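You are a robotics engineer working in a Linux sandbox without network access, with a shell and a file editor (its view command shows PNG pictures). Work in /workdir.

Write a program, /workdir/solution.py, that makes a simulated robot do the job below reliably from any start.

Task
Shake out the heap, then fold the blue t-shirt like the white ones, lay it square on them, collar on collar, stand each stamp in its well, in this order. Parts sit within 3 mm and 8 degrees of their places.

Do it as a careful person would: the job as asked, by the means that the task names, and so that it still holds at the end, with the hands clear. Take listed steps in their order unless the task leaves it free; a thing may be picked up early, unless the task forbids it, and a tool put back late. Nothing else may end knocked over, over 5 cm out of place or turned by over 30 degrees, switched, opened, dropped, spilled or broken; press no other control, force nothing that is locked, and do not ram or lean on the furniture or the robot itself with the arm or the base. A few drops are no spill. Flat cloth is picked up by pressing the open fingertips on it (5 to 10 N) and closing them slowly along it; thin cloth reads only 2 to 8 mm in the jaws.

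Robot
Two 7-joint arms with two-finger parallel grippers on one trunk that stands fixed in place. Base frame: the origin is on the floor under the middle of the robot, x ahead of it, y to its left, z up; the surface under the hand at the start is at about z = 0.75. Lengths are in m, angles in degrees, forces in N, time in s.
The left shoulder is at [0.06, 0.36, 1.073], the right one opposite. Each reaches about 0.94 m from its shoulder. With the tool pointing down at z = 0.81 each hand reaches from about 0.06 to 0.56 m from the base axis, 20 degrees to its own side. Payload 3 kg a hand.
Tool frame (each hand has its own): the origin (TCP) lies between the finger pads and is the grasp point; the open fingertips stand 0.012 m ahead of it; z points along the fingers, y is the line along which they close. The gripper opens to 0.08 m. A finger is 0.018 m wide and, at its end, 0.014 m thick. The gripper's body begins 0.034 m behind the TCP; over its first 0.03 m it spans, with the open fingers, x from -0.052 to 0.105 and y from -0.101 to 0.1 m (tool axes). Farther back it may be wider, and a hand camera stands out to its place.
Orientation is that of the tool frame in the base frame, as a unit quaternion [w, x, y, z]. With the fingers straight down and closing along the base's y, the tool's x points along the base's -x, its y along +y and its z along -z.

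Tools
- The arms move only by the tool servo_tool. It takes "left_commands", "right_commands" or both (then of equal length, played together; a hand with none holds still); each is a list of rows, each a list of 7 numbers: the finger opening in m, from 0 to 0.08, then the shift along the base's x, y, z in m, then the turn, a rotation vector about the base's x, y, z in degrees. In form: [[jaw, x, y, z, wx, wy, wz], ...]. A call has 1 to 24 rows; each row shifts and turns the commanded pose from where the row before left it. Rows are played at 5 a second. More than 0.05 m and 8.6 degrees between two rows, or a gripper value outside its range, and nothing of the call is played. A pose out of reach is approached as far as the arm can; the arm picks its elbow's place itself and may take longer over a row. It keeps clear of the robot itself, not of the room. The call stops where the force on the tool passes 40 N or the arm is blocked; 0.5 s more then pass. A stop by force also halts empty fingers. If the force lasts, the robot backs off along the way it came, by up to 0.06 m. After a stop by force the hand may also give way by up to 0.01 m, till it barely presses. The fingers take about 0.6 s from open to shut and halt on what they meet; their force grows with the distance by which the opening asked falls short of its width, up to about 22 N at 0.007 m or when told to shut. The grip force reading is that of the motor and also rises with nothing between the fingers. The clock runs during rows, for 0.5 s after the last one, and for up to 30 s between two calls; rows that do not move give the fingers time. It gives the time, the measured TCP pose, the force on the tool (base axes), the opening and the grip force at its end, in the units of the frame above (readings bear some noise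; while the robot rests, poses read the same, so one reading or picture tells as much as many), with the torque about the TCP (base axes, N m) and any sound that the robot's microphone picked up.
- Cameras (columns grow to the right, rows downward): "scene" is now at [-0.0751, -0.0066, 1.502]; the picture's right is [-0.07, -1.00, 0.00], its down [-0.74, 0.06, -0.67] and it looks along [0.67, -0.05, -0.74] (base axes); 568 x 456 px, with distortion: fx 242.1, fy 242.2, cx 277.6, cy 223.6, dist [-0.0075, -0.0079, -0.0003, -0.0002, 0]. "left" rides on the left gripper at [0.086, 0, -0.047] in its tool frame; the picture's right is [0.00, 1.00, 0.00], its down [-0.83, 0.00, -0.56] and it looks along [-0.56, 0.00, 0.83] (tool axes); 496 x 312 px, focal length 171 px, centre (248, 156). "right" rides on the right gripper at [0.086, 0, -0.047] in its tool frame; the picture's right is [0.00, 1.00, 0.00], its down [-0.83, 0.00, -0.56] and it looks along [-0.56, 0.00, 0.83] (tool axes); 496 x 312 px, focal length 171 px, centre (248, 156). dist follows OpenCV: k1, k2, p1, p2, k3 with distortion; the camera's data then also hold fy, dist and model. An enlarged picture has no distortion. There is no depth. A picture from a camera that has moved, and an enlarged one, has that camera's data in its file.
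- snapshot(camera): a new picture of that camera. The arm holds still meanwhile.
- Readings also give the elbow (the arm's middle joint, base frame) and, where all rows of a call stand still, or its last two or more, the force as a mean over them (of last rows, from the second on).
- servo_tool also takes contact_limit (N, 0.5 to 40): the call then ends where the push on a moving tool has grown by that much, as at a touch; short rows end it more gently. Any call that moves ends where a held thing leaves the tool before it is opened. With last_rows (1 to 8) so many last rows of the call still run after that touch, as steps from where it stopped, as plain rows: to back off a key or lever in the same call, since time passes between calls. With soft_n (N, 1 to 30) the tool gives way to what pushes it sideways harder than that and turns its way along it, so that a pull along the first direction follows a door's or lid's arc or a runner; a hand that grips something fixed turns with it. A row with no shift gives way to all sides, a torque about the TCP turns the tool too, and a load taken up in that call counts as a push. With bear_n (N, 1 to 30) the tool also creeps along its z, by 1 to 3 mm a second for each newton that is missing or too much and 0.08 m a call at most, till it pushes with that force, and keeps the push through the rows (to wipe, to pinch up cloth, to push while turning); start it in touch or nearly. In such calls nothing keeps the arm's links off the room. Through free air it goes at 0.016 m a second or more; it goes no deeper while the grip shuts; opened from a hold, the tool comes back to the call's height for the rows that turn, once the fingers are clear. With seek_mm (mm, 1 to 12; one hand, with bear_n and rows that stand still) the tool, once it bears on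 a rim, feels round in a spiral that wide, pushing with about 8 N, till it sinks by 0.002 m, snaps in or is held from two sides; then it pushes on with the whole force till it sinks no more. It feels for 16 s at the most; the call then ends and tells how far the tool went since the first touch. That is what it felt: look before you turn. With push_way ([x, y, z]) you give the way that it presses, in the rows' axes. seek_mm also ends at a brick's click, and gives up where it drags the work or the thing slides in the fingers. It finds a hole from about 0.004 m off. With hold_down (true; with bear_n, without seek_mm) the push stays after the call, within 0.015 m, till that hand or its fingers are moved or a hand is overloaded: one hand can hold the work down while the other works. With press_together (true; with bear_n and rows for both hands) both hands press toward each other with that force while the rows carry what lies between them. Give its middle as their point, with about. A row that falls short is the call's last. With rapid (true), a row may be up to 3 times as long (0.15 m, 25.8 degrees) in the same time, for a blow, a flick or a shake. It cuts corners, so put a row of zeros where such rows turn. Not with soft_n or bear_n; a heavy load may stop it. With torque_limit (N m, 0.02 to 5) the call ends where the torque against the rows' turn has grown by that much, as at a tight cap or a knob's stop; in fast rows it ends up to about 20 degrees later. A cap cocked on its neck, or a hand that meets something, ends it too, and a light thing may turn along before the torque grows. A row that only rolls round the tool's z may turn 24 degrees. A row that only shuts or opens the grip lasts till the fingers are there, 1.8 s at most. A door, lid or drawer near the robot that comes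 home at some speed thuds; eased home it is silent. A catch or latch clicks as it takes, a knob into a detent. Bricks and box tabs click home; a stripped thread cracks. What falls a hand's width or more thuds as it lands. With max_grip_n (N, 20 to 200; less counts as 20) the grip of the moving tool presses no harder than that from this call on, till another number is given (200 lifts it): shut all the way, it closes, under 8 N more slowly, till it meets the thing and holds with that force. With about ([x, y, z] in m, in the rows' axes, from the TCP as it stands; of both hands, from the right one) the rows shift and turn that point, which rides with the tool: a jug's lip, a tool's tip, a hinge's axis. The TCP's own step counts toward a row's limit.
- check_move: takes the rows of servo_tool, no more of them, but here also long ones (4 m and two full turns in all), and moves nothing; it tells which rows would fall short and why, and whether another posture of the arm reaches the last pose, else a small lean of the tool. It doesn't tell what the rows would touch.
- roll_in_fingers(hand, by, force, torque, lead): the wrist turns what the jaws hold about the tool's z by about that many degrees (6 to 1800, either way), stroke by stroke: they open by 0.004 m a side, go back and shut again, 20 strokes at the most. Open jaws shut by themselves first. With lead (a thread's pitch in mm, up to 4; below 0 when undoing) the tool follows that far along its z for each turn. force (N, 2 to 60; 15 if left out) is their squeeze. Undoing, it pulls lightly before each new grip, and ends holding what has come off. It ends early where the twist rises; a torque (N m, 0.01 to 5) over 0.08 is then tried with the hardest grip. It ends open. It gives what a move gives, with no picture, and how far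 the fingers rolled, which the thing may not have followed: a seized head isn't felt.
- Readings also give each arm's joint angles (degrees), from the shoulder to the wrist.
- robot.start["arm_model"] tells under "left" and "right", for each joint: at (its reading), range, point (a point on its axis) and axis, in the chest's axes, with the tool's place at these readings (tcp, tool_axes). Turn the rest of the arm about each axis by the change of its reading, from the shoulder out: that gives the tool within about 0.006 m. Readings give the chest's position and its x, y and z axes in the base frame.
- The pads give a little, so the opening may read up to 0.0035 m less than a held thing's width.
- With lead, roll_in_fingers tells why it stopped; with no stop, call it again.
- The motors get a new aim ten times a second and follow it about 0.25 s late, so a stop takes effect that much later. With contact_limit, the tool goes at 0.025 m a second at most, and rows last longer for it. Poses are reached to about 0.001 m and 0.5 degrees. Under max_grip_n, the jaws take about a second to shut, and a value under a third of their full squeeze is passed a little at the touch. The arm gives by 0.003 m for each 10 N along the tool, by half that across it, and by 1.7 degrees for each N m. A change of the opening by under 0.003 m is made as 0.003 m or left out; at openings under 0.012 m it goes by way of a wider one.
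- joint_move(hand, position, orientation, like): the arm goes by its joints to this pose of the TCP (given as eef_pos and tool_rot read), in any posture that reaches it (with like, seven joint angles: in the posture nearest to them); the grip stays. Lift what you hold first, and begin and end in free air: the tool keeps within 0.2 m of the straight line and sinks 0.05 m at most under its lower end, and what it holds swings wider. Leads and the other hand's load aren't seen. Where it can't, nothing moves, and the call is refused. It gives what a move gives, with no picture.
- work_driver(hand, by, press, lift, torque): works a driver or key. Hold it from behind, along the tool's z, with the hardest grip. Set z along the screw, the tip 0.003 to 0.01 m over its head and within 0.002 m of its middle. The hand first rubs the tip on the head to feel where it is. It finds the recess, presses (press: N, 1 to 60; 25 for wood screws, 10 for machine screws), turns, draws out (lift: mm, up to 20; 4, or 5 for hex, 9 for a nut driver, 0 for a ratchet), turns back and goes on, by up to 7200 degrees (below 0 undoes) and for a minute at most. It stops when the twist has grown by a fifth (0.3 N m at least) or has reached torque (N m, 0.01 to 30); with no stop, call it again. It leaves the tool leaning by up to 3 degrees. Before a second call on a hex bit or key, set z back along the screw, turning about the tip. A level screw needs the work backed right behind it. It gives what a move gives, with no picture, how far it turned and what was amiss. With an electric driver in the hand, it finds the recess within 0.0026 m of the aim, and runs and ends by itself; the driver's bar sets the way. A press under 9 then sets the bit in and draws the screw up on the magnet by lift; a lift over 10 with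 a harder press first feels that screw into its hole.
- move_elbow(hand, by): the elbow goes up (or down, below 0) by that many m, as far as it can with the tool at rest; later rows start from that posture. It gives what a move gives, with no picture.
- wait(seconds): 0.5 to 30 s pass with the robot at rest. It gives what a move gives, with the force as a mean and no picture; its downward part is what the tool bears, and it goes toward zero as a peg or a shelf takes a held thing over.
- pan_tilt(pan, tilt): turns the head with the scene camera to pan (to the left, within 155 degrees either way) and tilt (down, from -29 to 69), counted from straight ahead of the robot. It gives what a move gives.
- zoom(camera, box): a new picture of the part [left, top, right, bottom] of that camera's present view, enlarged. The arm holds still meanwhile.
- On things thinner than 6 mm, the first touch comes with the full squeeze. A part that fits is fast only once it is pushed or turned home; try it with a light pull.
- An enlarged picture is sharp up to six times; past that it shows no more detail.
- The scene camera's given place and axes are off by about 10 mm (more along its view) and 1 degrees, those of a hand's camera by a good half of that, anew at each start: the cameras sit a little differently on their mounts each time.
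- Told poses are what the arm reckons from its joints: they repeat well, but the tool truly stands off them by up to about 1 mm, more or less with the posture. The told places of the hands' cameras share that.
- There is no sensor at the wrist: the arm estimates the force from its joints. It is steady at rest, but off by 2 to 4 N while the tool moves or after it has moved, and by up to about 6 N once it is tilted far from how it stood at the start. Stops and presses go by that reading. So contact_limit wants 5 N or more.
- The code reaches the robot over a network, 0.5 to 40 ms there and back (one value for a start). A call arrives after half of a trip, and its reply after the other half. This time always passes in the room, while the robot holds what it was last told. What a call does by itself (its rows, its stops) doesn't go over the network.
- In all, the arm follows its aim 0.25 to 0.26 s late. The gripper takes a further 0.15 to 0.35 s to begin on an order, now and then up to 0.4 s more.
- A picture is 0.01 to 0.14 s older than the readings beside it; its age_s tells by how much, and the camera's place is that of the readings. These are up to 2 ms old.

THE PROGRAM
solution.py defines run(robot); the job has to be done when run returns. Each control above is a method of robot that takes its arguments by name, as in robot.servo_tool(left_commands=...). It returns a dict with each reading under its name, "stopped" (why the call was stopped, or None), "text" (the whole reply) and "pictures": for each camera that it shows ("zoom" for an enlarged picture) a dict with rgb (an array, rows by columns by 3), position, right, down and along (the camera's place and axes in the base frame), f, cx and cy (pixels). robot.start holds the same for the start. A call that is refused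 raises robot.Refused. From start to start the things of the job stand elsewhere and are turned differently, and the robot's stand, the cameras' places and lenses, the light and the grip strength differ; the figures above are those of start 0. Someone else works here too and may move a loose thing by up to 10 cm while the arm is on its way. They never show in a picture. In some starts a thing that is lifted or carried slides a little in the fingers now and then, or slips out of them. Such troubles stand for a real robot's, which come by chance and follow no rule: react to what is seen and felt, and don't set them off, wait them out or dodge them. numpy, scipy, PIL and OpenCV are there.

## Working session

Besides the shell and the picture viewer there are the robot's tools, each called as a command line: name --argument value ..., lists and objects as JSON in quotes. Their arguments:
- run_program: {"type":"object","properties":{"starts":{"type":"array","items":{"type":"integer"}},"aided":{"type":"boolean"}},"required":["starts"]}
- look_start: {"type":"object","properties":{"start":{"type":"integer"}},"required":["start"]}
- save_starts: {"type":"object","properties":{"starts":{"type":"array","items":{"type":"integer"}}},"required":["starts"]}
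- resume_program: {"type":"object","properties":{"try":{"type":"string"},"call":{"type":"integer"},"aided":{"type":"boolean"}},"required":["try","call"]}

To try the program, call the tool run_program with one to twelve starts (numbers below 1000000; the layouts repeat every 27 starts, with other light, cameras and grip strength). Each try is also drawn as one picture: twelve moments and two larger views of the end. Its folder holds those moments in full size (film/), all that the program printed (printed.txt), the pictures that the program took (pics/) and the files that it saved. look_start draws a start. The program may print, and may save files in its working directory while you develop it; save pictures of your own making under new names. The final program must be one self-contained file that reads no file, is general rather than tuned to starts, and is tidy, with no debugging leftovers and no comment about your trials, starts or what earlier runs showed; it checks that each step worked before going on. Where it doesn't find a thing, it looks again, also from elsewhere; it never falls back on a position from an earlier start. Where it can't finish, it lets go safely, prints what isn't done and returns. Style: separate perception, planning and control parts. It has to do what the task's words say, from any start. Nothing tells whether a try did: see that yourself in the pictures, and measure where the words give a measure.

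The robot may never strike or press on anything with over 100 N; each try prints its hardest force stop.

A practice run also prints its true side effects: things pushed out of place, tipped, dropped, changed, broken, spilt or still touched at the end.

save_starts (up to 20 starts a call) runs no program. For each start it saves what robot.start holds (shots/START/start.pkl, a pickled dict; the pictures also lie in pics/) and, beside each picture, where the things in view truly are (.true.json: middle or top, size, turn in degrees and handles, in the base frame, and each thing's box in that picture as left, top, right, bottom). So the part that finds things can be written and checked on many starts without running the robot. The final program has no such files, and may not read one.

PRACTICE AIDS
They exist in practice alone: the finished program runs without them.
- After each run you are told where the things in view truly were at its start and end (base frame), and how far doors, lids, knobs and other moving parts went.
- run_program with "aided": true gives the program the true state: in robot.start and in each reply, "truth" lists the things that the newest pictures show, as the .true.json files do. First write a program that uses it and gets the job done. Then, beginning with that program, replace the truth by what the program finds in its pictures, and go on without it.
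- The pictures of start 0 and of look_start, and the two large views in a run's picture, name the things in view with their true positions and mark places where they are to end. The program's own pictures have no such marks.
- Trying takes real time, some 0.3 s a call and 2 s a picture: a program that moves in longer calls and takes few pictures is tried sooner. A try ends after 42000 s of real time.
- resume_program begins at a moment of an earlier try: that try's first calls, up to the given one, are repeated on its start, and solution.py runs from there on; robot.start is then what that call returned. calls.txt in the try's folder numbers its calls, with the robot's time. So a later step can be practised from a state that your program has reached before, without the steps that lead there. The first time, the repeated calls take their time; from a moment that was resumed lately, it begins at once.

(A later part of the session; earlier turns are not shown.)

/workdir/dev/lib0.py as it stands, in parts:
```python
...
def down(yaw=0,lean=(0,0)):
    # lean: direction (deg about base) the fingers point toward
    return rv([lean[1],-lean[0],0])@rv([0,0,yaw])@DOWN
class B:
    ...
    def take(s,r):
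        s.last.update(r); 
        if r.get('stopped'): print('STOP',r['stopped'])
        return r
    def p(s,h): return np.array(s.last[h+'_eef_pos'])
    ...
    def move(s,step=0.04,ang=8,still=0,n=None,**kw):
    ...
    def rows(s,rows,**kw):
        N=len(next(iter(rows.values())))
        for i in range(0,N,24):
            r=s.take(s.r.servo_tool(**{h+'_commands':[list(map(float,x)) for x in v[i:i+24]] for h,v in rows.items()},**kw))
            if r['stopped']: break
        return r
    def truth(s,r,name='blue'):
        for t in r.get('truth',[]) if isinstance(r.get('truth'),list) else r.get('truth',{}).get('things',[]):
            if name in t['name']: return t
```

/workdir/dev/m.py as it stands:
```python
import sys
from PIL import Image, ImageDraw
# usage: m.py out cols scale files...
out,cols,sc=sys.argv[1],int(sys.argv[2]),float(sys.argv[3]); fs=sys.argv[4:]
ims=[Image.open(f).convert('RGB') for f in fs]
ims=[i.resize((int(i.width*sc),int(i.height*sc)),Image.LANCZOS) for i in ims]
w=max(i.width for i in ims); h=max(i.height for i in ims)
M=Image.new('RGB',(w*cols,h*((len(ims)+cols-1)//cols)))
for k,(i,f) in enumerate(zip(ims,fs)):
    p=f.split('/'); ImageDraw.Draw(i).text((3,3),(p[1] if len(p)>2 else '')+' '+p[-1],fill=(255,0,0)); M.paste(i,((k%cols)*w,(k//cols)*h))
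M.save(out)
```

View /workdir/v/a.png

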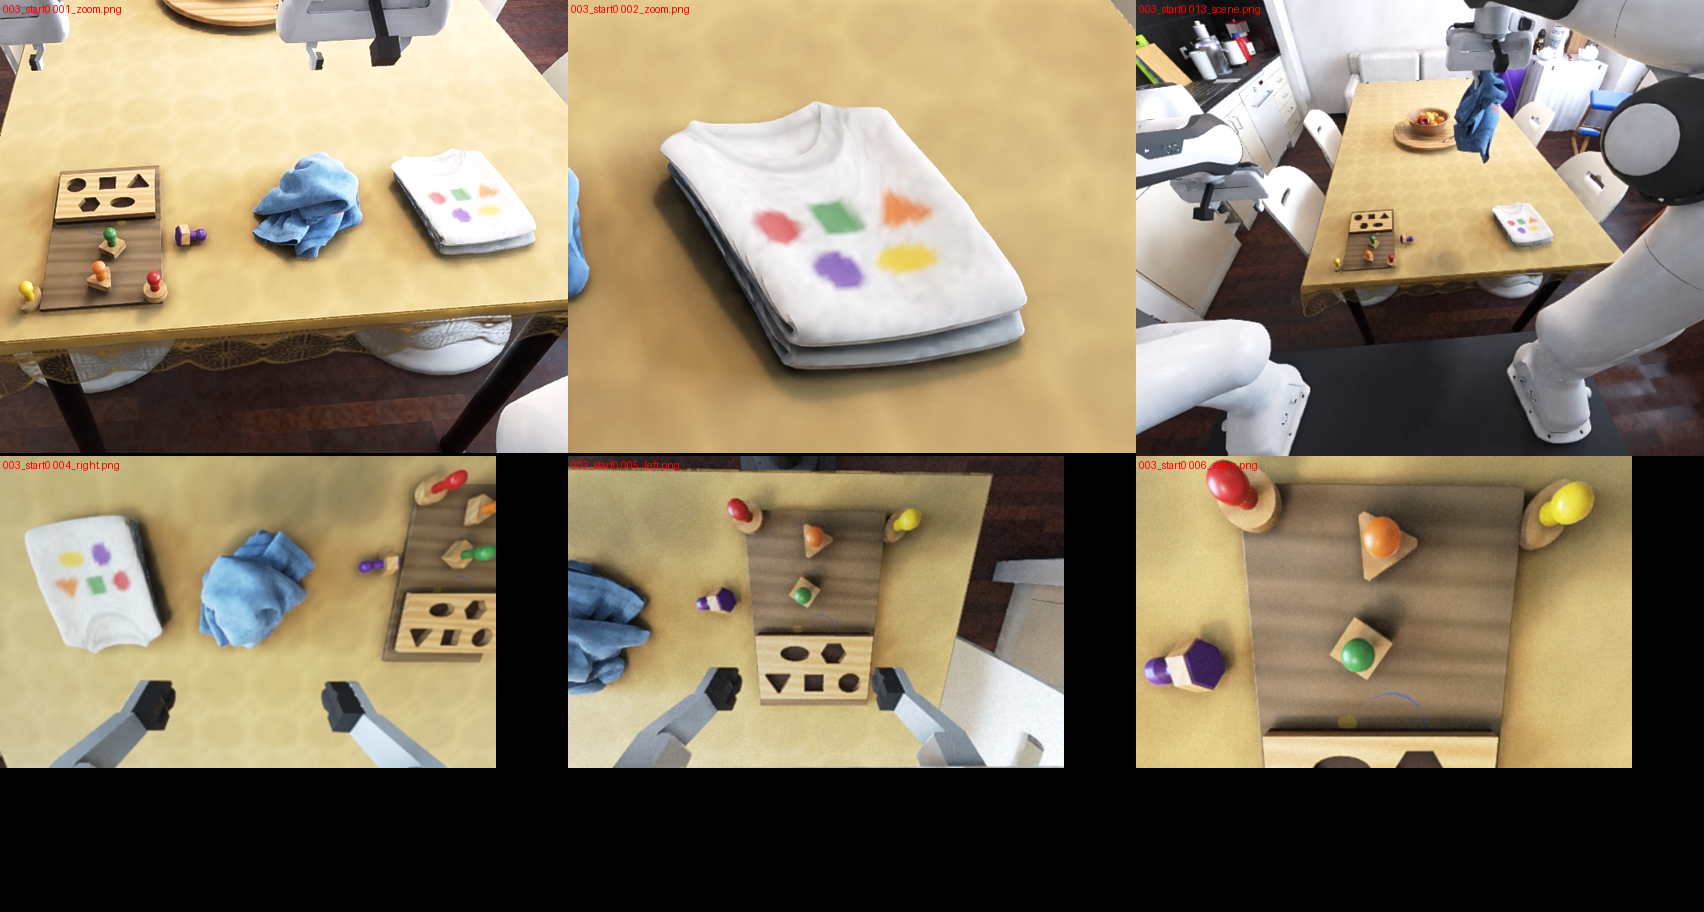

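```bash
cd /workdir
ls runs; cat runs/003_start0/printed.txt | sed -n 3,60p | cut -c1-200
```

```text
003_start0
2.36 times; it has an f, cx and cy of its own {'position': array([-0.0751, -0.0067,  1.502 ]), 'right': array([-0.0745, -0.9972,  0.    ]), 'down': array([-0.7387,  0.0552, -0.6718]), 'along': array([
time_s: 2.4
left_eef_pos: [0.5601, 0.1206, 0.93]
left_tool_rot: [-0.174, -0.001, 0.985, 0.001]
left_wrist_force: [3.0, 1.5, 0.3]
left_wrist_torque: [0.17, 0.37, 0.09]
left_width: 0.0801
left_finger_force: 0.0
left_joint angles: [14.3, 21.2, 9.7, 109.5, 4.8, 68.1, 21.5]
left_elbow: [0.241, 0.3002, 1.3378]
right_eef_pos: [0.6195, -0.2392, 1.0008]
right_tool_rot: [-0.173, -0.001, 0.985, 0.001]
right_wrist_force: [1.0, -2.1, 0.9]
right_wrist_torque: [0.14, 0.01, -0.01]
right_width: 0.0801
right_finger_force: 0.1
right_joint angles: [7.1, 19.6, 4.3, 100.0, 2.6, 79.9, 10.4]
right_elbow: [0.2421, -0.331, 1.3431]
left joints allow a turn about the tool's z of: [270.0, -100.0]
right joints allow a turn about the tool's z of: [110.0, -260.0]
chest position: [-0.0001, -0.0001, 1.073]
chest axes: [[1.0, 0.0, 0.0], [0.0, 1.0, 0.0], [0.0, 0.0, 1.0]]
head pan, tilt: [-4.3, 47.8] dict_keys(['stopped', 'text', 'time_s', 'left_eef_pos', 'left_tool_rot', 'left_wrist_force', 'left_wrist_torque', 'left_width', 'left_finger_force', 'left_joint angles', '
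{'position': array([0.4942, 0.1203, 1.0041]), 'right': array([-3.4e-03,  1.0e+00, -1.0e-04]), 'down': array([0.9693, 0.0033, 0.2458]), 'along': array([ 2.458e-01,  7.000e-04, -9.693e-01]), 'f': 341.4,
18.556427478790283
time_s: 8.0
left_eef_pos: [0.4013, 0.3989, 1.1002]
left_tool_rot: [-0.002, 0.003, 1.0, 0.0]
left_wrist_force: [0.8, -0.3, -1.3]
left_wrist_torque: [0.2, 0.28, 0.01]
left_width: 0.0801
left_finger_force: 0.1
left_joint angles: [-0.1, -38.5, -5.6, 149.9, -3.7, 68.7, -3.4]
left_elbow: [-0.0729, 0.368, 1.371]
right_eef_pos: [0.5952, -0.2374, 0.81]
right_tool_rot: [-0.001, -0.001, 1.0, 0.003]
right_wrist_force: [1.3, -3.5, 0.5]
right_wrist_torque: [0.32, 0.05, 0.04]
right_width: 0.0801
right_finger_force: 0.1
right_joint angles: [9.3, 26.0, 3.3, 126.9, -2.5, 27.2, 14.4]
right_elbow: [0.2688, -0.3211, 1.3209]
right joints allow a turn about the tool's z of: [140.0, -260.0]
chest position: [-0.0001, -0.0001, 1.073]
chest axes: [[1.0, 0.0, 0.0], [0.0, 1.0, 0.0], [0.0, 0.0, 1.0]]
head pan, tilt: [-4.3, 47.8] 54.70304036140442
time_s: 12.1
left_eef_pos: [0.4013, 0.3989, 1.1002]
left_tool_rot: [-0.002, 0.003, 1.0, 0.0]
left_wrist_force: [0.7, -0.3, -1.4]
left_mean force: [0.66, -0.31, -1.31]
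left_wrist_torque: [0.2, 0.27, 0.01]
left_width: 0.0801
left_finger_force: 0.1
left_joint angles: [-0.1, -38.5, -5.6, 149.9, -3.7, 68.7, -3.4]
left_elbow: [-0.0729, 0.368, 1.371]
right_eef_pos: [0.595, -0.2371, 0.8101]
right_tool_rot: [-0.001, 0.003, 1.0, 0.002]
```

```bash
cd /workdir; cat > dev/mkid.py <<'E'
import pickle,glob
ids={}
for f in glob.glob('shots/*/start.pkl'):
    d=pickle.load(open(f,'rb')); ids[int(f.split('/')[1])]=d['left_eef_pos']+d['right_eef_pos']
open('dev/ids.py','w').write('IDS='+repr(ids)+'''
def start_id(robot):
    v=np.array(robot.start['left_eef_pos']+robot.start['right_eef_pos'])
    return min(IDS,key=lambda k:np.abs(v-IDS[k]).sum())
''')
E
python3 dev/mkid.py
cat >> dev/lib0.py <<'E'
    def log(s,tag):
        if not hasattr(s,'t0'): s.t0=time.time()
        L=s.last
        print(f"[{tag}] t={L['time_s']} real={time.time()-s.t0:.0f}",' | '.join(f"{h[0]} {L[h+'_eef_pos']} w={L[h+'_width']} F={L[h+'_wrist_force']}" for h in('left','right')),flush=True)
    def zoom_at(s,P,size,cam='scene',view=None):
        c=view or s.r.start['pictures'].get('scene') or s.scene
        d=np.array(P)-c['position']; z=d@c['along']; u=c['cx']+c['f']*(d@c['right'])/z; v=c['cy']+c['f']*(d@c['down'])/z
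        h=c['f']*size/z/2; H,W=c['rgb'].shape[:2]
        r=s.r.zoom(camera=cam,box=[int(max(0,u-h)),int(max(0,v-h)),int(min(W,u+h)),int(min(H,v+h))])
        t=s.truth(r); print('   truth',t and {k:t[k] for k in('own_corners','neck','lies_open','top_z')})
        return t
E
cat > dev/e2.py <<'E'
def run(robot):
    import os,socket
    b=B(robot); sid=start_id(robot); print('start',sid,time.strftime('%H:%M:%S'),os.getcwd()); b.log('begin')
    T=b.truth(robot.start); c=np.array(T['centre']); oc=np.array(T['own_corners'])
    b.zoom_at(c,0.3)
    sl=sorted(oc[2:],key=lambda p:-p[1]); u=(sl[1]-sl[0]); u[2]=0; u/=np.linalg.norm(u)
    a=np.degrees(np.arctan2(u[1],u[0]))
    inset={0:0.012,13:0.012,22:0.025,26:0.025}.get(sid,0.015)
    pl=sl[0]+u*inset; pr=sl[1]-u*inset
    def at(p,z): return [p[0],p[1],z]
    if sid in (0,13,22,26):
        b.move(left=(at(pl,0.92),down(a),0.05),right=(at(pr,0.92),down(a+180),0.05),step=0.05); b.log('above')
        b.move(left=(at(pl,0.78),down(a),0.05),right=(at(pr,0.78),down(a+180),0.05),step=0.05); b.log('near')
        b.move(left=(at(pl,0.761),down(a),0.05),right=(at(pr,0.761),down(a+180),0.05),step=0.01); b.log('down')
        b.move(left=(None,None,0),right=(None,None,0)); b.log('shut')
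        b.zoom_at(c,0.4)
        y=c[1]+0.1
        b.move(left=(at(pl,1.05),None,0),right=(at(pr,1.05),None,0),step=0.05); b.log('up')
        b.move(left=([0.52,y+0.17,1.33],down(-90),0),right=([0.52,y-0.17,1.33],down(90),0),step=0.05); b.log('spread')
        t=b.zoom_at([0.52,y,1.1],0.7)
        n=np.array(t['neck']); L=np.linalg.norm(n-b.p('left'))+np.linalg.norm(n-b.p('right')); print('span',L)
        L=min(L,0.5)
        b.move(left=([0.52,y+L/2,1.33],down(-90),0),right=([0.52,y-L/2,1.33],down(90),0),step=0.02); b.log('spread2')
        sh=[[0,0.06,0,0.03,0,0,0],[0,-0.06,0,-0.03,0,0,0]]*3
        b.rows({'left':sh,'right':sh},rapid=True); b.log('shake')
        t=b.zoom_at([0.52,y,1.1],0.7)
    elif sid==7:
        b.move(right=(at(pr,0.92),down(a+180),0.05),left=([0.4,0.3,1.1],None,None),step=0.05); b.log('above')
        b.move(right=(at(pr,0.78),down(a+180),0.05),step=0.05); b.log('near')
        b.move(right=(at(pr,0.761),down(a+180),0.05),step=0.01); b.log('down')
        b.move(right=(None,None,0)); b.log('shut')
        b.move(right=([0.55,c[1],1.4],down(90),0),step=0.1,rapid=True); b.log('up')
        t=b.zoom_at([0.55,c[1],1.1],0.7)
        sh=[[0,0.0,0,0.07,0,0,0],[0,0,0,-0.07,0,0,0]]*3
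        b.rows({'right':sh},rapid=True); b.log('shake')
        t=b.zoom_at([0.55,c[1],1.1],0.7)
        b.take(robot.wait(seconds=2)); b.log('wait')
        b.take(robot.wait(seconds=2)); b.log('wait')
        t=b.zoom_at([0.55,c[1],1.1],0.7)
    else:
        b.move(right=(at(c,0.92),down(0),0.04),left=([0.4,0.3,1.1],None,None),step=0.05); b.log('above')
        b.move(right=(at(c,0.84),down(0),0.04),step=0.05); b.log('near')
        b.move(right=(None,None,0)); b.log('shut')
        b.move(right=([0.6,c[1],1.3],down(0),0),step=0.1,rapid=True); b.log('up')
        sh=[[0,0.1,0,0.0,0,0,0],[0,-0.1,0,0,0,0,0]]*3
        b.rows({'right':sh},rapid=True); b.log('shake')
        t=b.zoom_at([0.55,c[1],1.1],0.7)
        b.move(right=([0.6,c[1],0.9],down(0),0),step=0.1,rapid=True); b.log('dn')
        b.move(right=([0.6,c[1],1.2],down(0),0.08),step=0.05); b.log('open')
        for i in range(4): b.take(robot.wait(seconds=1)); b.log('wait')
        t=b.zoom_at(c,0.5)
    print(time.strftime('%H:%M:%S'))
E
cat dev/lib0.py dev/ids.py dev/e2.py > solution.py
```

```text
(no output)
```

run_program --starts '[0,13,22,26,7,12]' --aided true

```text
start 0: the program ran to its end; ended at 17 s after 12 calls; force stops 0; side effects: none; picture: runs/004_start0/film.png
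truly, at the start (base frame, m): blue t-shirt middle [0.595, -0.238, 0.782], its own corners (two of the hem, then the upper outer ends) [[0.68, -0.224, 0.752], [0.604, -0.243, 0.751], [0.547, -0.14, 0.751], [0.652, -0.312, 0.751]], the middle of its top edge [0.505, -0.211, 0.752], 20% lying open; stamp holder middle [0.646, 0.126, 0.768], turned -90.0 degrees; round stamp middle [0.434, 0.042, 0.784], turned -55.0 degrees; square stamp middle [0.528, 0.112, 0.784], turned 146.0 degrees; triangular stamp middle [0.465, 0.124, 0.784], turned -115.0 degrees; hexagonal stamp middle [0.544, -0.021, 0.764], turned -147.0 degrees; oval stamp middle [0.44, 0.236, 0.775], turned 153.0 degrees; stamp board middle [0.576, 0.126, 0.754], turned -90.0 degrees; folded white t-shirt middle [0.588, -0.493, 0.781], turned -83.0 degrees; folded white t-shirt middle [0.59, -0.497, 0.76], turned -85.0 degrees
truly, at the end (base frame, m): blue t-shirt middle [0.595, -0.238, 0.782], its own corners (two of the hem, then the upper outer ends) [[0.68, -0.224, 0.752], [0.604, -0.243, 0.751], [0.547, -0.14, 0.751], [0.652, -0.312, 0.751]], the middle of its top edge [0.505, -0.211, 0.752], 20% lying open; stamp holder middle [0.646, 0.126, 0.768], turned -90.0 degrees; round stamp middle [0.434, 0.042, 0.784], turned -55.0 degrees; square stamp middle [0.528, 0.112, 0.784], turned 146.0 degrees; triangular stamp middle [0.465, 0.124, 0.784], turned -115.0 degrees; hexagonal stamp middle [0.544, -0.021, 0.764], turned -147.0 degrees; oval stamp middle [0.44, 0.236, 0.775], turned 153.0 degrees
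start 0 11:09:39 /workdir/runs/004_start0
[begin] t=0.0 real=0 l [0.6162, 0.2257, 1.0711] w=0.0801 F=[0.0, 0.0, 0.0] | r [0.5378, -0.2389, 1.1002] w=0.0801 F=[0.0, 0.0, 0.0]
   truth {'own_corners': [[0.68, -0.224, 0.752], [0.604, -0.243, 0.751], [0.547, -0.14, 0.751], [0.652, -0.312, 0.751]], 'neck': [0.505, -0.211, 0.752], 'lies_open': 0.2, 'top_z': 0.858}
[above] t=3.8 real=13 l [0.5563, -0.1356, 0.9263] w=0.05 F=[0.4, -0.7, -1.6] | r [0.6447, -0.3018, 0.9195] w=0.05 F=[0.3, -0.5, 3.0]
[near] t=4.6 real=15 l [0.5569, -0.1371, 0.9096] w=0.05 F=[1.0, 0.1, -1.3] | r [0.6452, -0.3009, 0.8729] w=0.05 F=[0.0, -1.9, 1.1]
[down] t=6.3 real=20 l [0.5549, -0.1419, 0.8576] w=0.05 F=[0.7, -1.3, -0.8] | r [0.6451, -0.3016, 0.828] w=0.05 F=[0.2, -1.8, 1.5]
[shut] t=7.7 real=25 l [0.5549, -0.1419, 0.8577] w=0.0 F=[1.0, -1.3, -0.8] | r [0.6451, -0.3017, 0.8275] w=0.0 F=[0.5, -1.8, 1.3]
   truth {'own_corners': [[0.68, -0.224, 0.752], [0.604, -0.243, 0.751], [0.547, -0.14, 0.751], [0.652, -0.312, 0.751]], 'neck': [0.505, -0.211, 0.752], 'lies_open': 0.2, 'top_z': 0.858}
[up] t=9.2 real=30 l [0.5548, -0.1421, 0.8655] w=0.0 F=[-0.6, 1.3, -0.4] | r [0.6453, -0.3027, 0.8713] w=0.0 F=[0.6, -0.5, -1.5]
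[spread] t=11.9 real=38 l [0.5194, 0.032, 1.3319] w=0.0 F=[1.0, 0.0, 0.2] | r [0.52, -0.3066, 1.331] w=0.0 F=[0.6, 1.7, 0.6]
   truth {'own_corners': [[0.68, -0.224, 0.752], [0.604, -0.243, 0.751], [0.547, -0.14, 0.751], [0.652, -0.312, 0.751]], 'neck': [0.505, -0.211, 0.752], 'lies_open': 0.2, 'top_z': 0.858}
span 1.2159509730842344
[spread2] t=13.4 real=44 l [0.52, 0.1122, 1.3295] w=0.0 F=[1.7, -0.5, 0.4] | r [0.5198, -0.3889, 1.3308] w=0.0 F=[0.0, 0.9, 0.4]
[shake] t=16.8 real=53 l [0.5211, 0.1111, 1.3294] w=0.0 F=[-0.2, -1.2, -0.7] | r [0.5211, -0.3884, 1.3303] w=0.0 F=[-0.9, -1.1, 0.9]
   truth {'own_corners': [[0.68, -0.224, 0.752], [0.604, -0.243, 0.751], [0.547, -0.14, 0.751], [0.652, -0.312, 0.751]], 'neck': [0.505, -0.211, 0.752], 'lies_open': 0.2, 'top_z': 0.858}
11:10:33

start 13: the program ran to its end; ended at 22 s after 12 calls; force stops 0; side effects: printed tee is still touched; picture: runs/004_start13/film.png
truly, at the start (base frame, m): blue t-shirt middle [0.597, -0.17, 0.782], its own corners (two of the hem, then the upper outer ends) [[0.512, -0.185, 0.752], [0.588, -0.165, 0.751], [0.645, -0.268, 0.751], [0.54, -0.096, 0.751]], the middle of its top edge [0.686, -0.197, 0.752], 20% lying open; stamp holder middle [0.646, 0.176, 0.768], turned -90.0 degrees; round stamp middle [0.495, 0.256, 0.784], turned -160.0 degrees; square stamp middle [0.551, 0.222, 0.784], turned -104.0 degrees; triangular stamp middle [0.465, 0.174, 0.784], turned -115.0 degrees; hexagonal stamp middle [0.537, 0.124, 0.784], turned 21.0 degrees; oval stamp middle [0.412, 0.284, 0.775], turned -100.0 degrees; stamp board middle [0.576, 0.176, 0.754], turned -90.0 degrees
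truly, at the end (base frame, m): blue t-shirt middle [0.513, -0.042, 1.25], its own corners (two of the hem, then the upper outer ends) [[0.489, 0.096, 1.063], [0.484, -0.188, 1.074], [0.519, -0.285, 1.316], [0.521, 0.157, 1.312]], the middle of its top edge [0.52, -0.046, 1.234], 15% lying open; stamp holder middle [0.646, 0.176, 0.768], turned -90.0 degrees; round stamp middle [0.495, 0.256, 0.784], turned -160.0 degrees; square stamp middle [0.551, 0.222, 0.784], turned -104.0 degrees; triangular stamp middle [0.465, 0.174, 0.784], turned -115.0 degrees; hexagonal stamp middle [0.537, 0.124, 0.784], turned 21.0 degrees; oval stamp middle [0.412, 0.284, 0.775], turned -100.0 degrees
start 13 11:09:38 /workdir/runs/004_start13
[begin] t=0.0 real=0 l [0.4568, 0.2934, 1.1114] w=0.08 F=[0.0, 0.0, 0.0] | r [0.4976, -0.1727, 1.09] w=0.08 F=[0.0, 0.0, 0.0]
   truth {'own_corners': [[0.512, -0.185, 0.752], [0.588, -0.165, 0.751], [0.645, -0.268, 0.751], [0.54, -0.096, 0.751]], 'neck': [0.686, -0.197, 0.752], 'lies_open': 0.2, 'top_z': 0.858}
[above] t=3.9 real=11 l [0.5443, -0.0958, 0.9237] w=0.0501 F=[1.0, -0.7, 1.8] | r [0.639, -0.2573, 0.9202] w=0.0501 F=[1.4, 0.9, 0.9]
[near] t=6.5 real=18 l [0.5449, -0.1024, 0.8428] w=0.0501 F=[0.4, -0.5, 0.2] | r [0.6385, -0.258, 0.8284] w=0.0501 F=[0.4, 0.7, 0.7]
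[down] t=8.8 real=55 l [0.5471, -0.106, 0.7669] w=0.0501 F=[-0.8, 2.7, 13.3] | r [0.64, -0.2571, 0.7647] w=0.0498 F=[-0.9, 0.6, 11.2]
[shut] t=14.3 real=240 l [0.5469, -0.1069, 0.7671] w=0.0074 F=[-0.2, 0.7, 11.7] | r [0.6407, -0.2567, 0.7649] w=0.0043 F=[1.8, 1.7, 9.0]
   truth {'own_corners': [[0.512, -0.185, 0.752], [0.588, -0.165, 0.752], [0.642, -0.261, 0.751], [0.54, -0.09, 0.752]], 'neck': [0.687, -0.198, 0.752], 'lies_open': 0.18, 'top_z': 0.842}
[up] t=15.4 real=276 l [0.5463, -0.1058, 0.8464] w=0.007 F=[2.1, 0.6, -0.1] | r [0.6374, -0.2582, 0.8542] w=0.0042 F=[1.2, -0.1, 0.4]
[spread] t=18.3 real=349 l [0.5202, 0.1, 1.3302] w=0.0069 F=[0.9, -3.3, -1.5] | r [0.5198, -0.2391, 1.3303] w=0.0042 F=[1.4, 0.7, -0.6]
   truth {'own_corners': [[0.493, 0.113, 1.061], [0.508, -0.178, 1.059], [0.518, -0.244, 1.316], [0.522, 0.116, 1.312]], 'neck': [0.53, -0.053, 1.204], 'lies_open': 0.17, 'top_z': 1.342}
span 0.42371565760646257
[spread2] t=19.4 real=375 l [0.5189, 0.1399, 1.3311] w=0.007 F=[2.5, -9.4, -0.8] | r [0.52, -0.28, 1.33] w=0.0042 F=[1.4, 8.2, -0.4]
[shake] t=21.7 real=428 l [0.52, 0.1407, 1.3304] w=0.007 F=[1.8, -8.3, 0.8] | r [0.5203, -0.2799, 1.3297] w=0.0042 F=[1.8, 7.6, -0.5]
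   truth {'own_corners': [[0.491, 0.096, 1.063], [0.486, -0.187, 1.074], [0.519, -0.285, 1.316], [0.521, 0.157, 1.312]], 'neck': [0.521, -0.046, 1.234], 'lies_open': 0.15, 'top_z': 1.342}
11:16:48

start 22: the program ran to its end; ended at 14 s after 12 calls; force stops 0; side effects: none; picture: runs/004_start22/film.png
truly, at the start (base frame, m): blue t-shirt middle [0.595, -0.188, 0.782], its own corners (two of the hem, then the upper outer ends) [[0.68, -0.173, 0.752], [0.604, -0.193, 0.751], [0.547, -0.09, 0.751], [0.652, -0.262, 0.751]], the middle of its top edge [0.506, -0.161, 0.752], 20% lying open; stamp holder middle [0.646, 0.176, 0.768], turned -90.0 degrees; round stamp middle [0.466, 0.162, 0.784], turned -59.0 degrees; square stamp middle [0.534, 0.208, 0.784], turned -70.0 degrees; triangular stamp middle [0.529, 0.063, 0.78], turned -175.0 degrees; hexagonal stamp middle [0.532, 0.14, 0.784], turned -75.0 degrees; oval stamp middle [0.464, 0.24, 0.784], turned -30.0 degrees; stamp board middle [0.576, 0.176, 0.754], turned -90.0 degrees; folded white t-shirt middle [0.566, -0.503, 0.781], turned -81.0 degrees; folded white t-shirt middle [0.568, -0.505, 0.76], turned -83.0 degrees
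truly, at the end (base frame, m): blue t-shirt middle [0.595, -0.188, 0.782], its own corners (two of the hem, then the upper outer ends) [[0.68, -0.173, 0.752], [0.604, -0.193, 0.751], [0.547, -0.09, 0.751], [0.652, -0.262, 0.751]], the middle of its top edge [0.506, -0.161, 0.752], 20% lying open; stamp holder middle [0.646, 0.176, 0.768], turned -90.0 degrees; round stamp middle [0.466, 0.162, 0.784], turned -59.0 degrees; square stamp middle [0.534, 0.208, 0.784], turned -70.0 degrees; triangular stamp middle [0.529, 0.063, 0.78], turned -175.0 degrees; hexagonal stamp middle [0.532, 0.14, 0.784], turned -75.0 degrees; oval stamp middle [0.464, 0.24, 0.784], turned -30.0 degrees
start 22 11:09:39 /workdir/runs/004_start22
[begin] t=0.0 real=0 l [0.4717, 0.2124, 1.0902] w=0.08 F=[0.0, 0.0, 0.0] | r [0.6043, -0.2647, 1.0833] w=0.08 F=[0.0, 0.0, 0.0]
   truth {'own_corners': [[0.68, -0.173, 0.752], [0.604, -0.193, 0.751], [0.547, -0.09, 0.751], [0.652, -0.262, 0.751]], 'neck': [0.506, -0.161, 0.752], 'lies_open': 0.2, 'top_z': 0.858}
[above] t=3.8 real=11 l [0.5537, -0.0908, 0.9312] w=0.05 F=[0.1, -0.3, 0.0] | r [0.6395, -0.2405, 0.9202] w=0.05 F=[-0.3, -0.1, -1.6]
[near] t=4.5 real=13 l [0.5536, -0.0907, 0.9303] w=0.05 F=[-0.8, -0.6, 1.4] | r [0.6397, -0.2404, 0.8856] w=0.05 F=[-1.5, 1.5, -0.3]
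[down] t=5.2 real=15 l [0.554, -0.0905, 0.926] w=0.05 F=[-1.4, -0.1, 0.2] | r [0.6394, -0.2406, 0.8785] w=0.05 F=[-1.3, 0.5, 1.5]
[shut] t=6.5 real=19 l [0.554, -0.0906, 0.9261] w=0.0 F=[-1.2, 0.0, 0.2] | r [0.6393, -0.2406, 0.8782] w=0.0 F=[-1.2, 0.5, 1.3]
   truth {'own_corners': [[0.68, -0.173, 0.752], [0.604, -0.193, 0.751], [0.547, -0.09, 0.751], [0.652, -0.262, 0.751]], 'neck': [0.506, -0.161, 0.752], 'lies_open': 0.2, 'top_z': 0.858}
[up] t=8.3 real=25 l [0.5549, -0.092, 0.9351] w=0.0 F=[0.3, 0.0, 1.7] | r [0.6391, -0.241, 0.9211] w=0.0 F=[-1.5, 1.8, 0.1]
[spread] t=10.7 real=31 l [0.5196, 0.0818, 1.3306] w=0.0 F=[-0.2, -0.2, -0.3] | r [0.521, -0.2583, 1.3286] w=0.0 F=[1.1, 1.6, -1.0]
   truth {'own_corners': [[0.68, -0.173, 0.752], [0.604, -0.193, 0.751], [0.547, -0.09, 0.751], [0.652, -0.262, 0.751]], 'neck': [0.506, -0.161, 0.752], 'lies_open': 0.2, 'top_z': 0.858}
span 1.2125706036692403
[spread2] t=12.2 real=38 l [0.5199, 0.1611, 1.33] w=0.0 F=[-0.7, -0.6, 0.1] | r [0.5196, -0.3376, 1.3312] w=0.0 F=[0.1, 1.8, -0.4]
[shake] t=14.4 real=44 l [0.5217, 0.1612, 1.3272] w=0.0 F=[1.5, -0.2, 0.8] | r [0.5198, -0.339, 1.33] w=0.0 F=[-0.6, 1.0, -1.7]
   truth {'own_corners': [[0.68, -0.173, 0.752], [0.604, -0.193, 0.751], [0.547, -0.09, 0.751], [0.652, -0.262, 0.751]], 'neck': [0.506, -0.161, 0.752], 'lies_open': 0.2, 'top_z': 0.858}
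11:10:23

start 26: the program ran to its end; ended at 17 s after 12 calls; force stops 0; side effects: none; picture: runs/004_start26/film.png
truly, at the start (base frame, m): blue t-shirt middle [0.597, -0.17, 0.782], its own corners (two of the hem, then the upper outer ends) [[0.512, -0.185, 0.752], [0.588, -0.165, 0.751], [0.645, -0.268, 0.751], [0.54, -0.096, 0.751]], the middle of its top edge [0.686, -0.197, 0.752], 20% lying open; stamp holder middle [0.646, 0.176, 0.768], turned -90.0 degrees; round stamp middle [0.557, 0.148, 0.784], turned 20.0 degrees; square stamp middle [0.534, 0.208, 0.784], turned -70.0 degrees; triangular stamp middle [0.465, 0.174, 0.784], turned -115.0 degrees; hexagonal stamp middle [0.513, 0.028, 0.764], turned -33.0 degrees; oval stamp middle [0.453, 0.285, 0.781], turned 87.0 degrees; stamp board middle [0.576, 0.176, 0.754], turned -90.0 degrees; folded white t-shirt middle [0.586, -0.454, 0.781], turned -115.0 degrees; folded white t-shirt middle [0.58, -0.456, 0.76], turned -117.0 degrees
truly, at the end (base frame, m): blue t-shirt middle [0.597, -0.17, 0.782], its own corners (two of the hem, then the upper outer ends) [[0.512, -0.185, 0.752], [0.588, -0.165, 0.751], [0.645, -0.268, 0.751], [0.54, -0.096, 0.751]], the middle of its top edge [0.686, -0.197, 0.752], 20% lying open; stamp holder middle [0.646, 0.176, 0.768], turned -90.0 degrees; round stamp middle [0.557, 0.148, 0.784], turned 20.0 degrees; square stamp middle [0.534, 0.208, 0.784], turned -70.0 degrees; triangular stamp middle [0.465, 0.174, 0.784], turned -115.0 degrees; hexagonal stamp middle [0.513, 0.028, 0.764], turned -33.0 degrees; oval stamp middle [0.453, 0.285, 0.781], turned 87.0 degrees
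start 26 11:09:39 /workdir/runs/004_start26
[begin] t=0.0 real=0 l [0.4954, 0.2329, 1.0387] w=0.08 F=[0.0, 0.0, 0.0] | r [0.528, -0.1566, 1.0423] w=0.08 F=[0.0, 0.0, 0.0]
   truth {'own_corners': [[0.512, -0.185, 0.752], [0.588, -0.165, 0.751], [0.645, -0.268, 0.751], [0.54, -0.096, 0.751]], 'neck': [0.686, -0.197, 0.752], 'lies_open': 0.2, 'top_z': 0.858}
[above] t=3.6 real=9 l [0.5477, -0.0881, 0.931] w=0.0499 F=[0.4, 2.9, -0.3] | r [0.6257, -0.2408, 0.9285] w=0.0499 F=[1.0, 0.4, -0.2]
[near] t=4.7 real=12 l [0.5483, -0.0881, 0.9267] w=0.0499 F=[-0.5, 1.7, 0.3] | r [0.6276, -0.2413, 0.8921] w=0.0499 F=[0.8, 0.7, 0.2]
[down] t=6.3 real=16 l [0.5489, -0.0962, 0.8817] w=0.0499 F=[-0.6, 1.4, 1.9] | r [0.6288, -0.2436, 0.8533] w=0.0499 F=[-0.8, -1.0, -1.4]
[shut] t=8.2 real=22 l [0.549, -0.0961, 0.8819] w=0.0 F=[-0.4, 1.3, 1.8] | r [0.6288, -0.2437, 0.8534] w=0.0 F=[-0.7, -1.1, -1.3]
   truth {'own_corners': [[0.512, -0.185, 0.752], [0.588, -0.165, 0.751], [0.645, -0.268, 0.751], [0.54, -0.096, 0.751]], 'neck': [0.686, -0.197, 0.752], 'lies_open': 0.2, 'top_z': 0.858}
[up] t=10.0 real=28 l [0.5497, -0.097, 0.8912] w=0.0 F=[0.5, 2.4, -0.6] | r [0.6289, -0.2454, 0.902] w=0.0 F=[-0.6, -0.4, -0.7]
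[spread] t=12.5 real=35 l [0.5194, 0.1, 1.3306] w=0.0 F=[-1.2, 2.0, 0.5] | r [0.5206, -0.2395, 1.3294] w=0.0 F=[-2.1, 1.2, -1.6]
   truth {'own_corners': [[0.512, -0.185, 0.752], [0.588, -0.165, 0.751], [0.645, -0.268, 0.751], [0.54, -0.096, 0.751]], 'neck': [0.686, -0.197, 0.752], 'lies_open': 0.2, 'top_z': 0.858}
span 1.2734983198643557
[spread2] t=14.1 real=43 l [0.5196, 0.1808, 1.3297] w=0.0 F=[3.2, 1.6, 1.1] | r [0.52, -0.3198, 1.33] w=0.0 F=[-0.3, 1.3, 0.2]
[shake] t=17.1 real=52 l [0.5211, 0.1794, 1.3282] w=0.0 F=[-1.7, 2.7, 1.0] | r [0.5215, -0.3204, 1.3291] w=0.0 F=[0.4, 1.1, -0.1]
   truth {'own_corners': [[0.512, -0.185, 0.752], [0.588, -0.165, 0.751], [0.645, -0.268, 0.751], [0.54, -0.096, 0.751]], 'neck': [0.686, -0.197, 0.752], 'lies_open': 0.2, 'top_z': 0.858}
11:10:32

start 7: the program ran to its end; ended at 20 s after 12 calls; force stops 0; side effects: printed tee is still touched; picture: runs/004_start7/film.png
truly, at the start (base frame, m): blue t-shirt middle [0.595, -0.238, 0.782], its own corners (two of the hem, then the upper outer ends) [[0.68, -0.223, 0.752], [0.604, -0.243, 0.751], [0.547, -0.14, 0.751], [0.652, -0.312, 0.751]], the middle of its top edge [0.506, -0.211, 0.752], 20% lying open; stamp holder middle [0.646, 0.126, 0.768], turned -90.0 degrees; round stamp middle [0.427, 0.048, 0.784], turned -133.0 degrees; square stamp middle [0.53, 0.213, 0.784], turned 34.0 degrees; triangular stamp middle [0.521, 0.143, 0.784], turned 62.0 degrees; hexagonal stamp middle [0.508, -0.021, 0.764], turned -36.0 degrees; oval stamp middle [0.48, 0.283, 0.762], turned 173.0 degrees; stamp board middle [0.576, 0.126, 0.754], turned -90.0 degrees
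truly, at the end (base frame, m): blue t-shirt middle [0.545, -0.214, 1.267], its own corners (two of the hem, then the upper outer ends) [[0.55, -0.277, 1.182], [0.572, -0.168, 1.047], [0.553, -0.213, 1.082], [0.545, -0.254, 1.425]], the middle of its top edge [0.536, -0.257, 1.279], 11% lying open; stamp holder middle [0.646, 0.126, 0.768], turned -90.0 degrees; round stamp middle [0.427, 0.048, 0.784], turned -133.0 degrees; square stamp middle [0.53, 0.213, 0.784], turned 34.0 degrees; triangular stamp middle [0.521, 0.143, 0.784], turned 62.0 degrees; hexagonal stamp middle [0.508, -0.021, 0.764], turned -36.0 degrees; oval stamp middle [0.48, 0.283, 0.762], turned 173.0 degrees; stamp board middle [0.576, 0.126, 0.754], turned -90.0 degrees
start 7 11:09:38 /workdir/runs/004_start7
[begin] t=0.0 real=0 l [0.5909, 0.2139, 1.117] w=0.0801 F=[0.0, 0.0, 0.0] | r [0.5067, -0.2506, 1.1172] w=0.0801 F=[0.0, 0.0, 0.0]
   truth {'own_corners': [[0.68, -0.223, 0.752], [0.604, -0.243, 0.751], [0.547, -0.14, 0.751], [0.652, -0.312, 0.751]], 'neck': [0.506, -0.211, 0.752], 'lies_open': 0.2, 'top_z': 0.858}
[above] t=3.8 real=10 l [0.4006, 0.2999, 1.0994] w=0.0801 F=[0.1, 0.6, -0.8] | r [0.6441, -0.2987, 0.9197] w=0.0501 F=[0.3, 0.0, -0.4]
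[near] t=4.9 real=19 l [0.4004, 0.3, 1.0994] w=0.0801 F=[-0.8, 0.3, -0.9] | r [0.6441, -0.2992, 0.7811] w=0.0501 F=[0.6, -0.5, 0.0]
[down] t=6.0 real=42 l [0.4004, 0.2999, 1.0995] w=0.0801 F=[-0.6, 0.4, -0.9] | r [0.645, -0.2991, 0.767] w=0.0501 F=[-2.2, -1.5, 13.8]
[shut] t=11.5 real=197 l [0.4004, 0.3, 1.0995] w=0.0801 F=[-0.7, 0.4, -0.8] | r [0.6459, -0.2987, 0.767] w=0.0081 F=[0.1, -0.5, 13.0]
[up] t=13.5 real=244 l [0.4008, 0.2996, 1.0994] w=0.0801 F=[-0.5, -0.6, -1.0] | r [0.5481, -0.2384, 1.3924] w=0.0076 F=[1.1, -0.3, -1.2]
   truth {'own_corners': [[0.538, -0.275, 1.122], [0.563, -0.14, 0.991], [0.538, -0.187, 1.023], [0.545, -0.255, 1.366]], 'neck': [0.529, -0.254, 1.219], 'lies_open': 0.13, 'top_z': 1.399}
[shake] t=15.1 real=279 l [0.4008, 0.2998, 1.0994] w=0.0801 F=[-1.2, -0.3, -1.4] | r [0.5487, -0.2377, 1.4519] w=0.0076 F=[2.0, 0.8, -0.7]
   truth {'own_corners': [[0.55, -0.279, 1.182], [0.576, -0.175, 1.047], [0.556, -0.217, 1.082], [0.546, -0.254, 1.425]], 'neck': [0.536, -0.257, 1.279], 'lies_open': 0.11, 'top_z': 1.459}
[wait] t=17.7 real=320 l [0.4007, 0.2999, 1.0994] w=0.0801 F=[-1.3, -0.2, -1.4] | r [0.5485, -0.2378, 1.4518] w=0.0076 F=[1.8, 0.7, -0.4]
[wait] t=20.2 real=361 l [0.4007, 0.2999, 1.0994] w=0.0801 F=[-1.3, -0.3, -1.4] | r [0.5485, -0.2378, 1.4518] w=0.0076 F=[1.8, 0.7, -0.4]
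   truth {'own_corners': [[0.55, -0.277, 1.182], [0.572, -0.168, 1.047], [0.553, -0.213, 1.082], [0.545, -0.254, 1.425]], 'neck': [0.536, -0.257, 1.279], 'lies_open': 0.11, 'top_z': 1.458}
11:15:41

start 12: the program ran to its end; ended at 26 s after 14 calls; force stops 0; side effects: none; picture: runs/004_start12/film.png
truly, at the start (base frame, m): blue t-shirt middle [0.595, -0.238, 0.782], its own corners (two of the hem, then the upper outer ends) [[0.68, -0.223, 0.752], [0.604, -0.243, 0.751], [0.547, -0.14, 0.751], [0.652, -0.312, 0.751]], the middle of its top edge [0.506, -0.211, 0.752], 20% lying open; stamp holder middle [0.646, 0.126, 0.768], turned -90.0 degrees; round stamp middle [0.55, 0.196, 0.784], turned -159.0 degrees; square stamp middle [0.519, 0.033, 0.784], turned 150.0 degrees; triangular stamp middle [0.465, 0.124, 0.784], turned -115.0 degrees; hexagonal stamp middle [0.551, 0.098, 0.784], turned 40.0 degrees; oval stamp middle [0.464, -0.029, 0.762], turned 5.0 degrees; stamp board middle [0.576, 0.126, 0.754], turned -90.0 degrees
truly, at the end (base frame, m): blue t-shirt middle [0.599, -0.238, 0.787], its own corners (two of the hem, then the upper outer ends) [[0.631, -0.208, 0.755], [0.601, -0.211, 0.752], [0.557, -0.295, 0.751], [0.675, -0.219, 0.751]], the middle of its top edge [0.595, -0.264, 0.752], 16% lying open; stamp holder middle [0.646, 0.126, 0.768], turned -90.0 degrees; round stamp middle [0.55, 0.196, 0.784], turned -159.0 degrees; square stamp middle [0.519, 0.033, 0.784], turned 150.0 degrees; triangular stamp middle [0.465, 0.124, 0.784], turned -115.0 degrees; hexagonal stamp middle [0.551, 0.098, 0.784], turned 40.0 degrees; oval stamp middle [0.464, -0.029, 0.762], turned 5.0 degrees; stamp board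 middle [0.576, 0.126, 0.754], turned -90.0 degrees
start 12 11:09:35 /workdir/runs/004_start12
[begin] t=0.0 real=0 l [0.6521, 0.1742, 1.0615] w=0.08 F=[0.0, 0.0, 0.0] | r [0.5454, -0.2268, 1.1119] w=0.08 F=[0.0, 0.0, 0.0]
   truth {'own_corners': [[0.68, -0.223, 0.752], [0.604, -0.243, 0.751], [0.547, -0.14, 0.751], [0.652, -0.312, 0.751]], 'neck': [0.506, -0.211, 0.752], 'lies_open': 0.2, 'top_z': 0.858}
[above] t=1.9 real=6 l [0.3998, 0.3007, 1.0995] w=0.08 F=[-1.9, -0.3, -1.4] | r [0.5948, -0.238, 0.92] w=0.04 F=[0.0, -0.3, 2.3]
[near] t=2.8 real=14 l [0.4, 0.3001, 1.0996] w=0.08 F=[-2.7, -0.2, -1.0] | r [0.5955, -0.2381, 0.8403] w=0.04 F=[-0.2, -0.3, 0.2]
[shut] t=8.3 real=108 l [0.4002, 0.3001, 1.0996] w=0.08 F=[-2.4, -0.2, -1.1] | r [0.5954, -0.238, 0.8401] w=0.0037 F=[-0.3, -0.8, 0.5]
[up] t=10.0 real=139 l [0.4001, 0.3001, 1.0996] w=0.08 F=[-2.4, -0.7, -0.7] | r [0.5997, -0.238, 1.2997] w=0.0037 F=[-0.4, -0.8, 0.7]
[shake] t=15.4 real=218 l [0.4001, 0.3, 1.0996] w=0.08 F=[-1.3, -1.9, 1.4] | r [0.6001, -0.2376, 1.3001] w=0.0037 F=[0.5, -0.6, -0.1]
   truth {'own_corners': [[0.631, -0.207, 1.093], [0.598, -0.215, 1.112], [0.554, -0.29, 1.011], [0.661, -0.222, 1.014]], 'neck': [0.591, -0.262, 1.026], 'lies_open': 0.12, 'top_z': 1.299}
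[dn] t=17.6 real=259 l [0.4001, 0.2999, 1.0996] w=0.08 F=[-0.7, -1.5, 1.1] | r [0.6004, -0.2382, 0.8991] w=0.0037 F=[-0.7, 0.5, -0.2]
[open] t=19.6 real=291 l [0.4003, 0.2999, 1.0995] w=0.08 F=[0.1, -1.4, 0.5] | r [0.5995, -0.2382, 1.2006] w=0.0798 F=[1.7, -0.8, 1.3]
[wait] t=21.1 real=304 l [0.4001, 0.2999, 1.0995] w=0.08 F=[0.0, -1.3, 0.5] | r [0.5994, -0.2382, 1.2002] w=0.0798 F=[1.7, -0.3, 1.2]
[wait] t=22.6 real=309 l [0.4001, 0.2999, 1.0996] w=0.08 F=[-0.1, -1.1, 0.2] | r [0.5994, -0.2382, 1.2002] w=0.0798 F=[1.5, -0.4, 1.3]
[wait] t=24.1 real=313 l [0.4001, 0.2999, 1.0996] w=0.08 F=[-0.1, -1.2, 0.5] | r [0.5994, -0.2382, 1.2002] w=0.0798 F=[1.7, -0.3, 1.3]
[wait] t=25.6 real=317 l [0.4001, 0.2999, 1.0996] w=0.08 F=[0.3, -1.2, 0.4] | r [0.5994, -0.2382, 1.2002] w=0.0798 F=[1.7, -0.3, 1.3]
   truth {'own_corners': [[0.631, -0.208, 0.755], [0.601, -0.211, 0.752], [0.557, -0.295, 0.751], [0.675, -0.219, 0.751]], 'neck': [0.595, -0.264, 0.752], 'lies_open': 0.16, 'top_z': 0.867}
11:14:53
```

```bash
cd /workdir; ls runs/004_start13/pics runs/004_start7/pics | grep png | tr '\n' ' '; python3 dev/m.py v/a.png 3 1.0 runs/004_start13/pics/*zoom.png runs/004_start7/pics/*zoom.png $(ls runs/004_start12/pics/*zoom.png | tail -2)
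```

```text
000_left.png 000_right.png 000_scene.png 001_zoom.png 008_zoom.png 011_zoom.png 015_zoom.png 000_left.png 000_right.png 000_scene.png 001_zoom.png 009_zoom.png 011_zoom.png 015_zoom.png 
```

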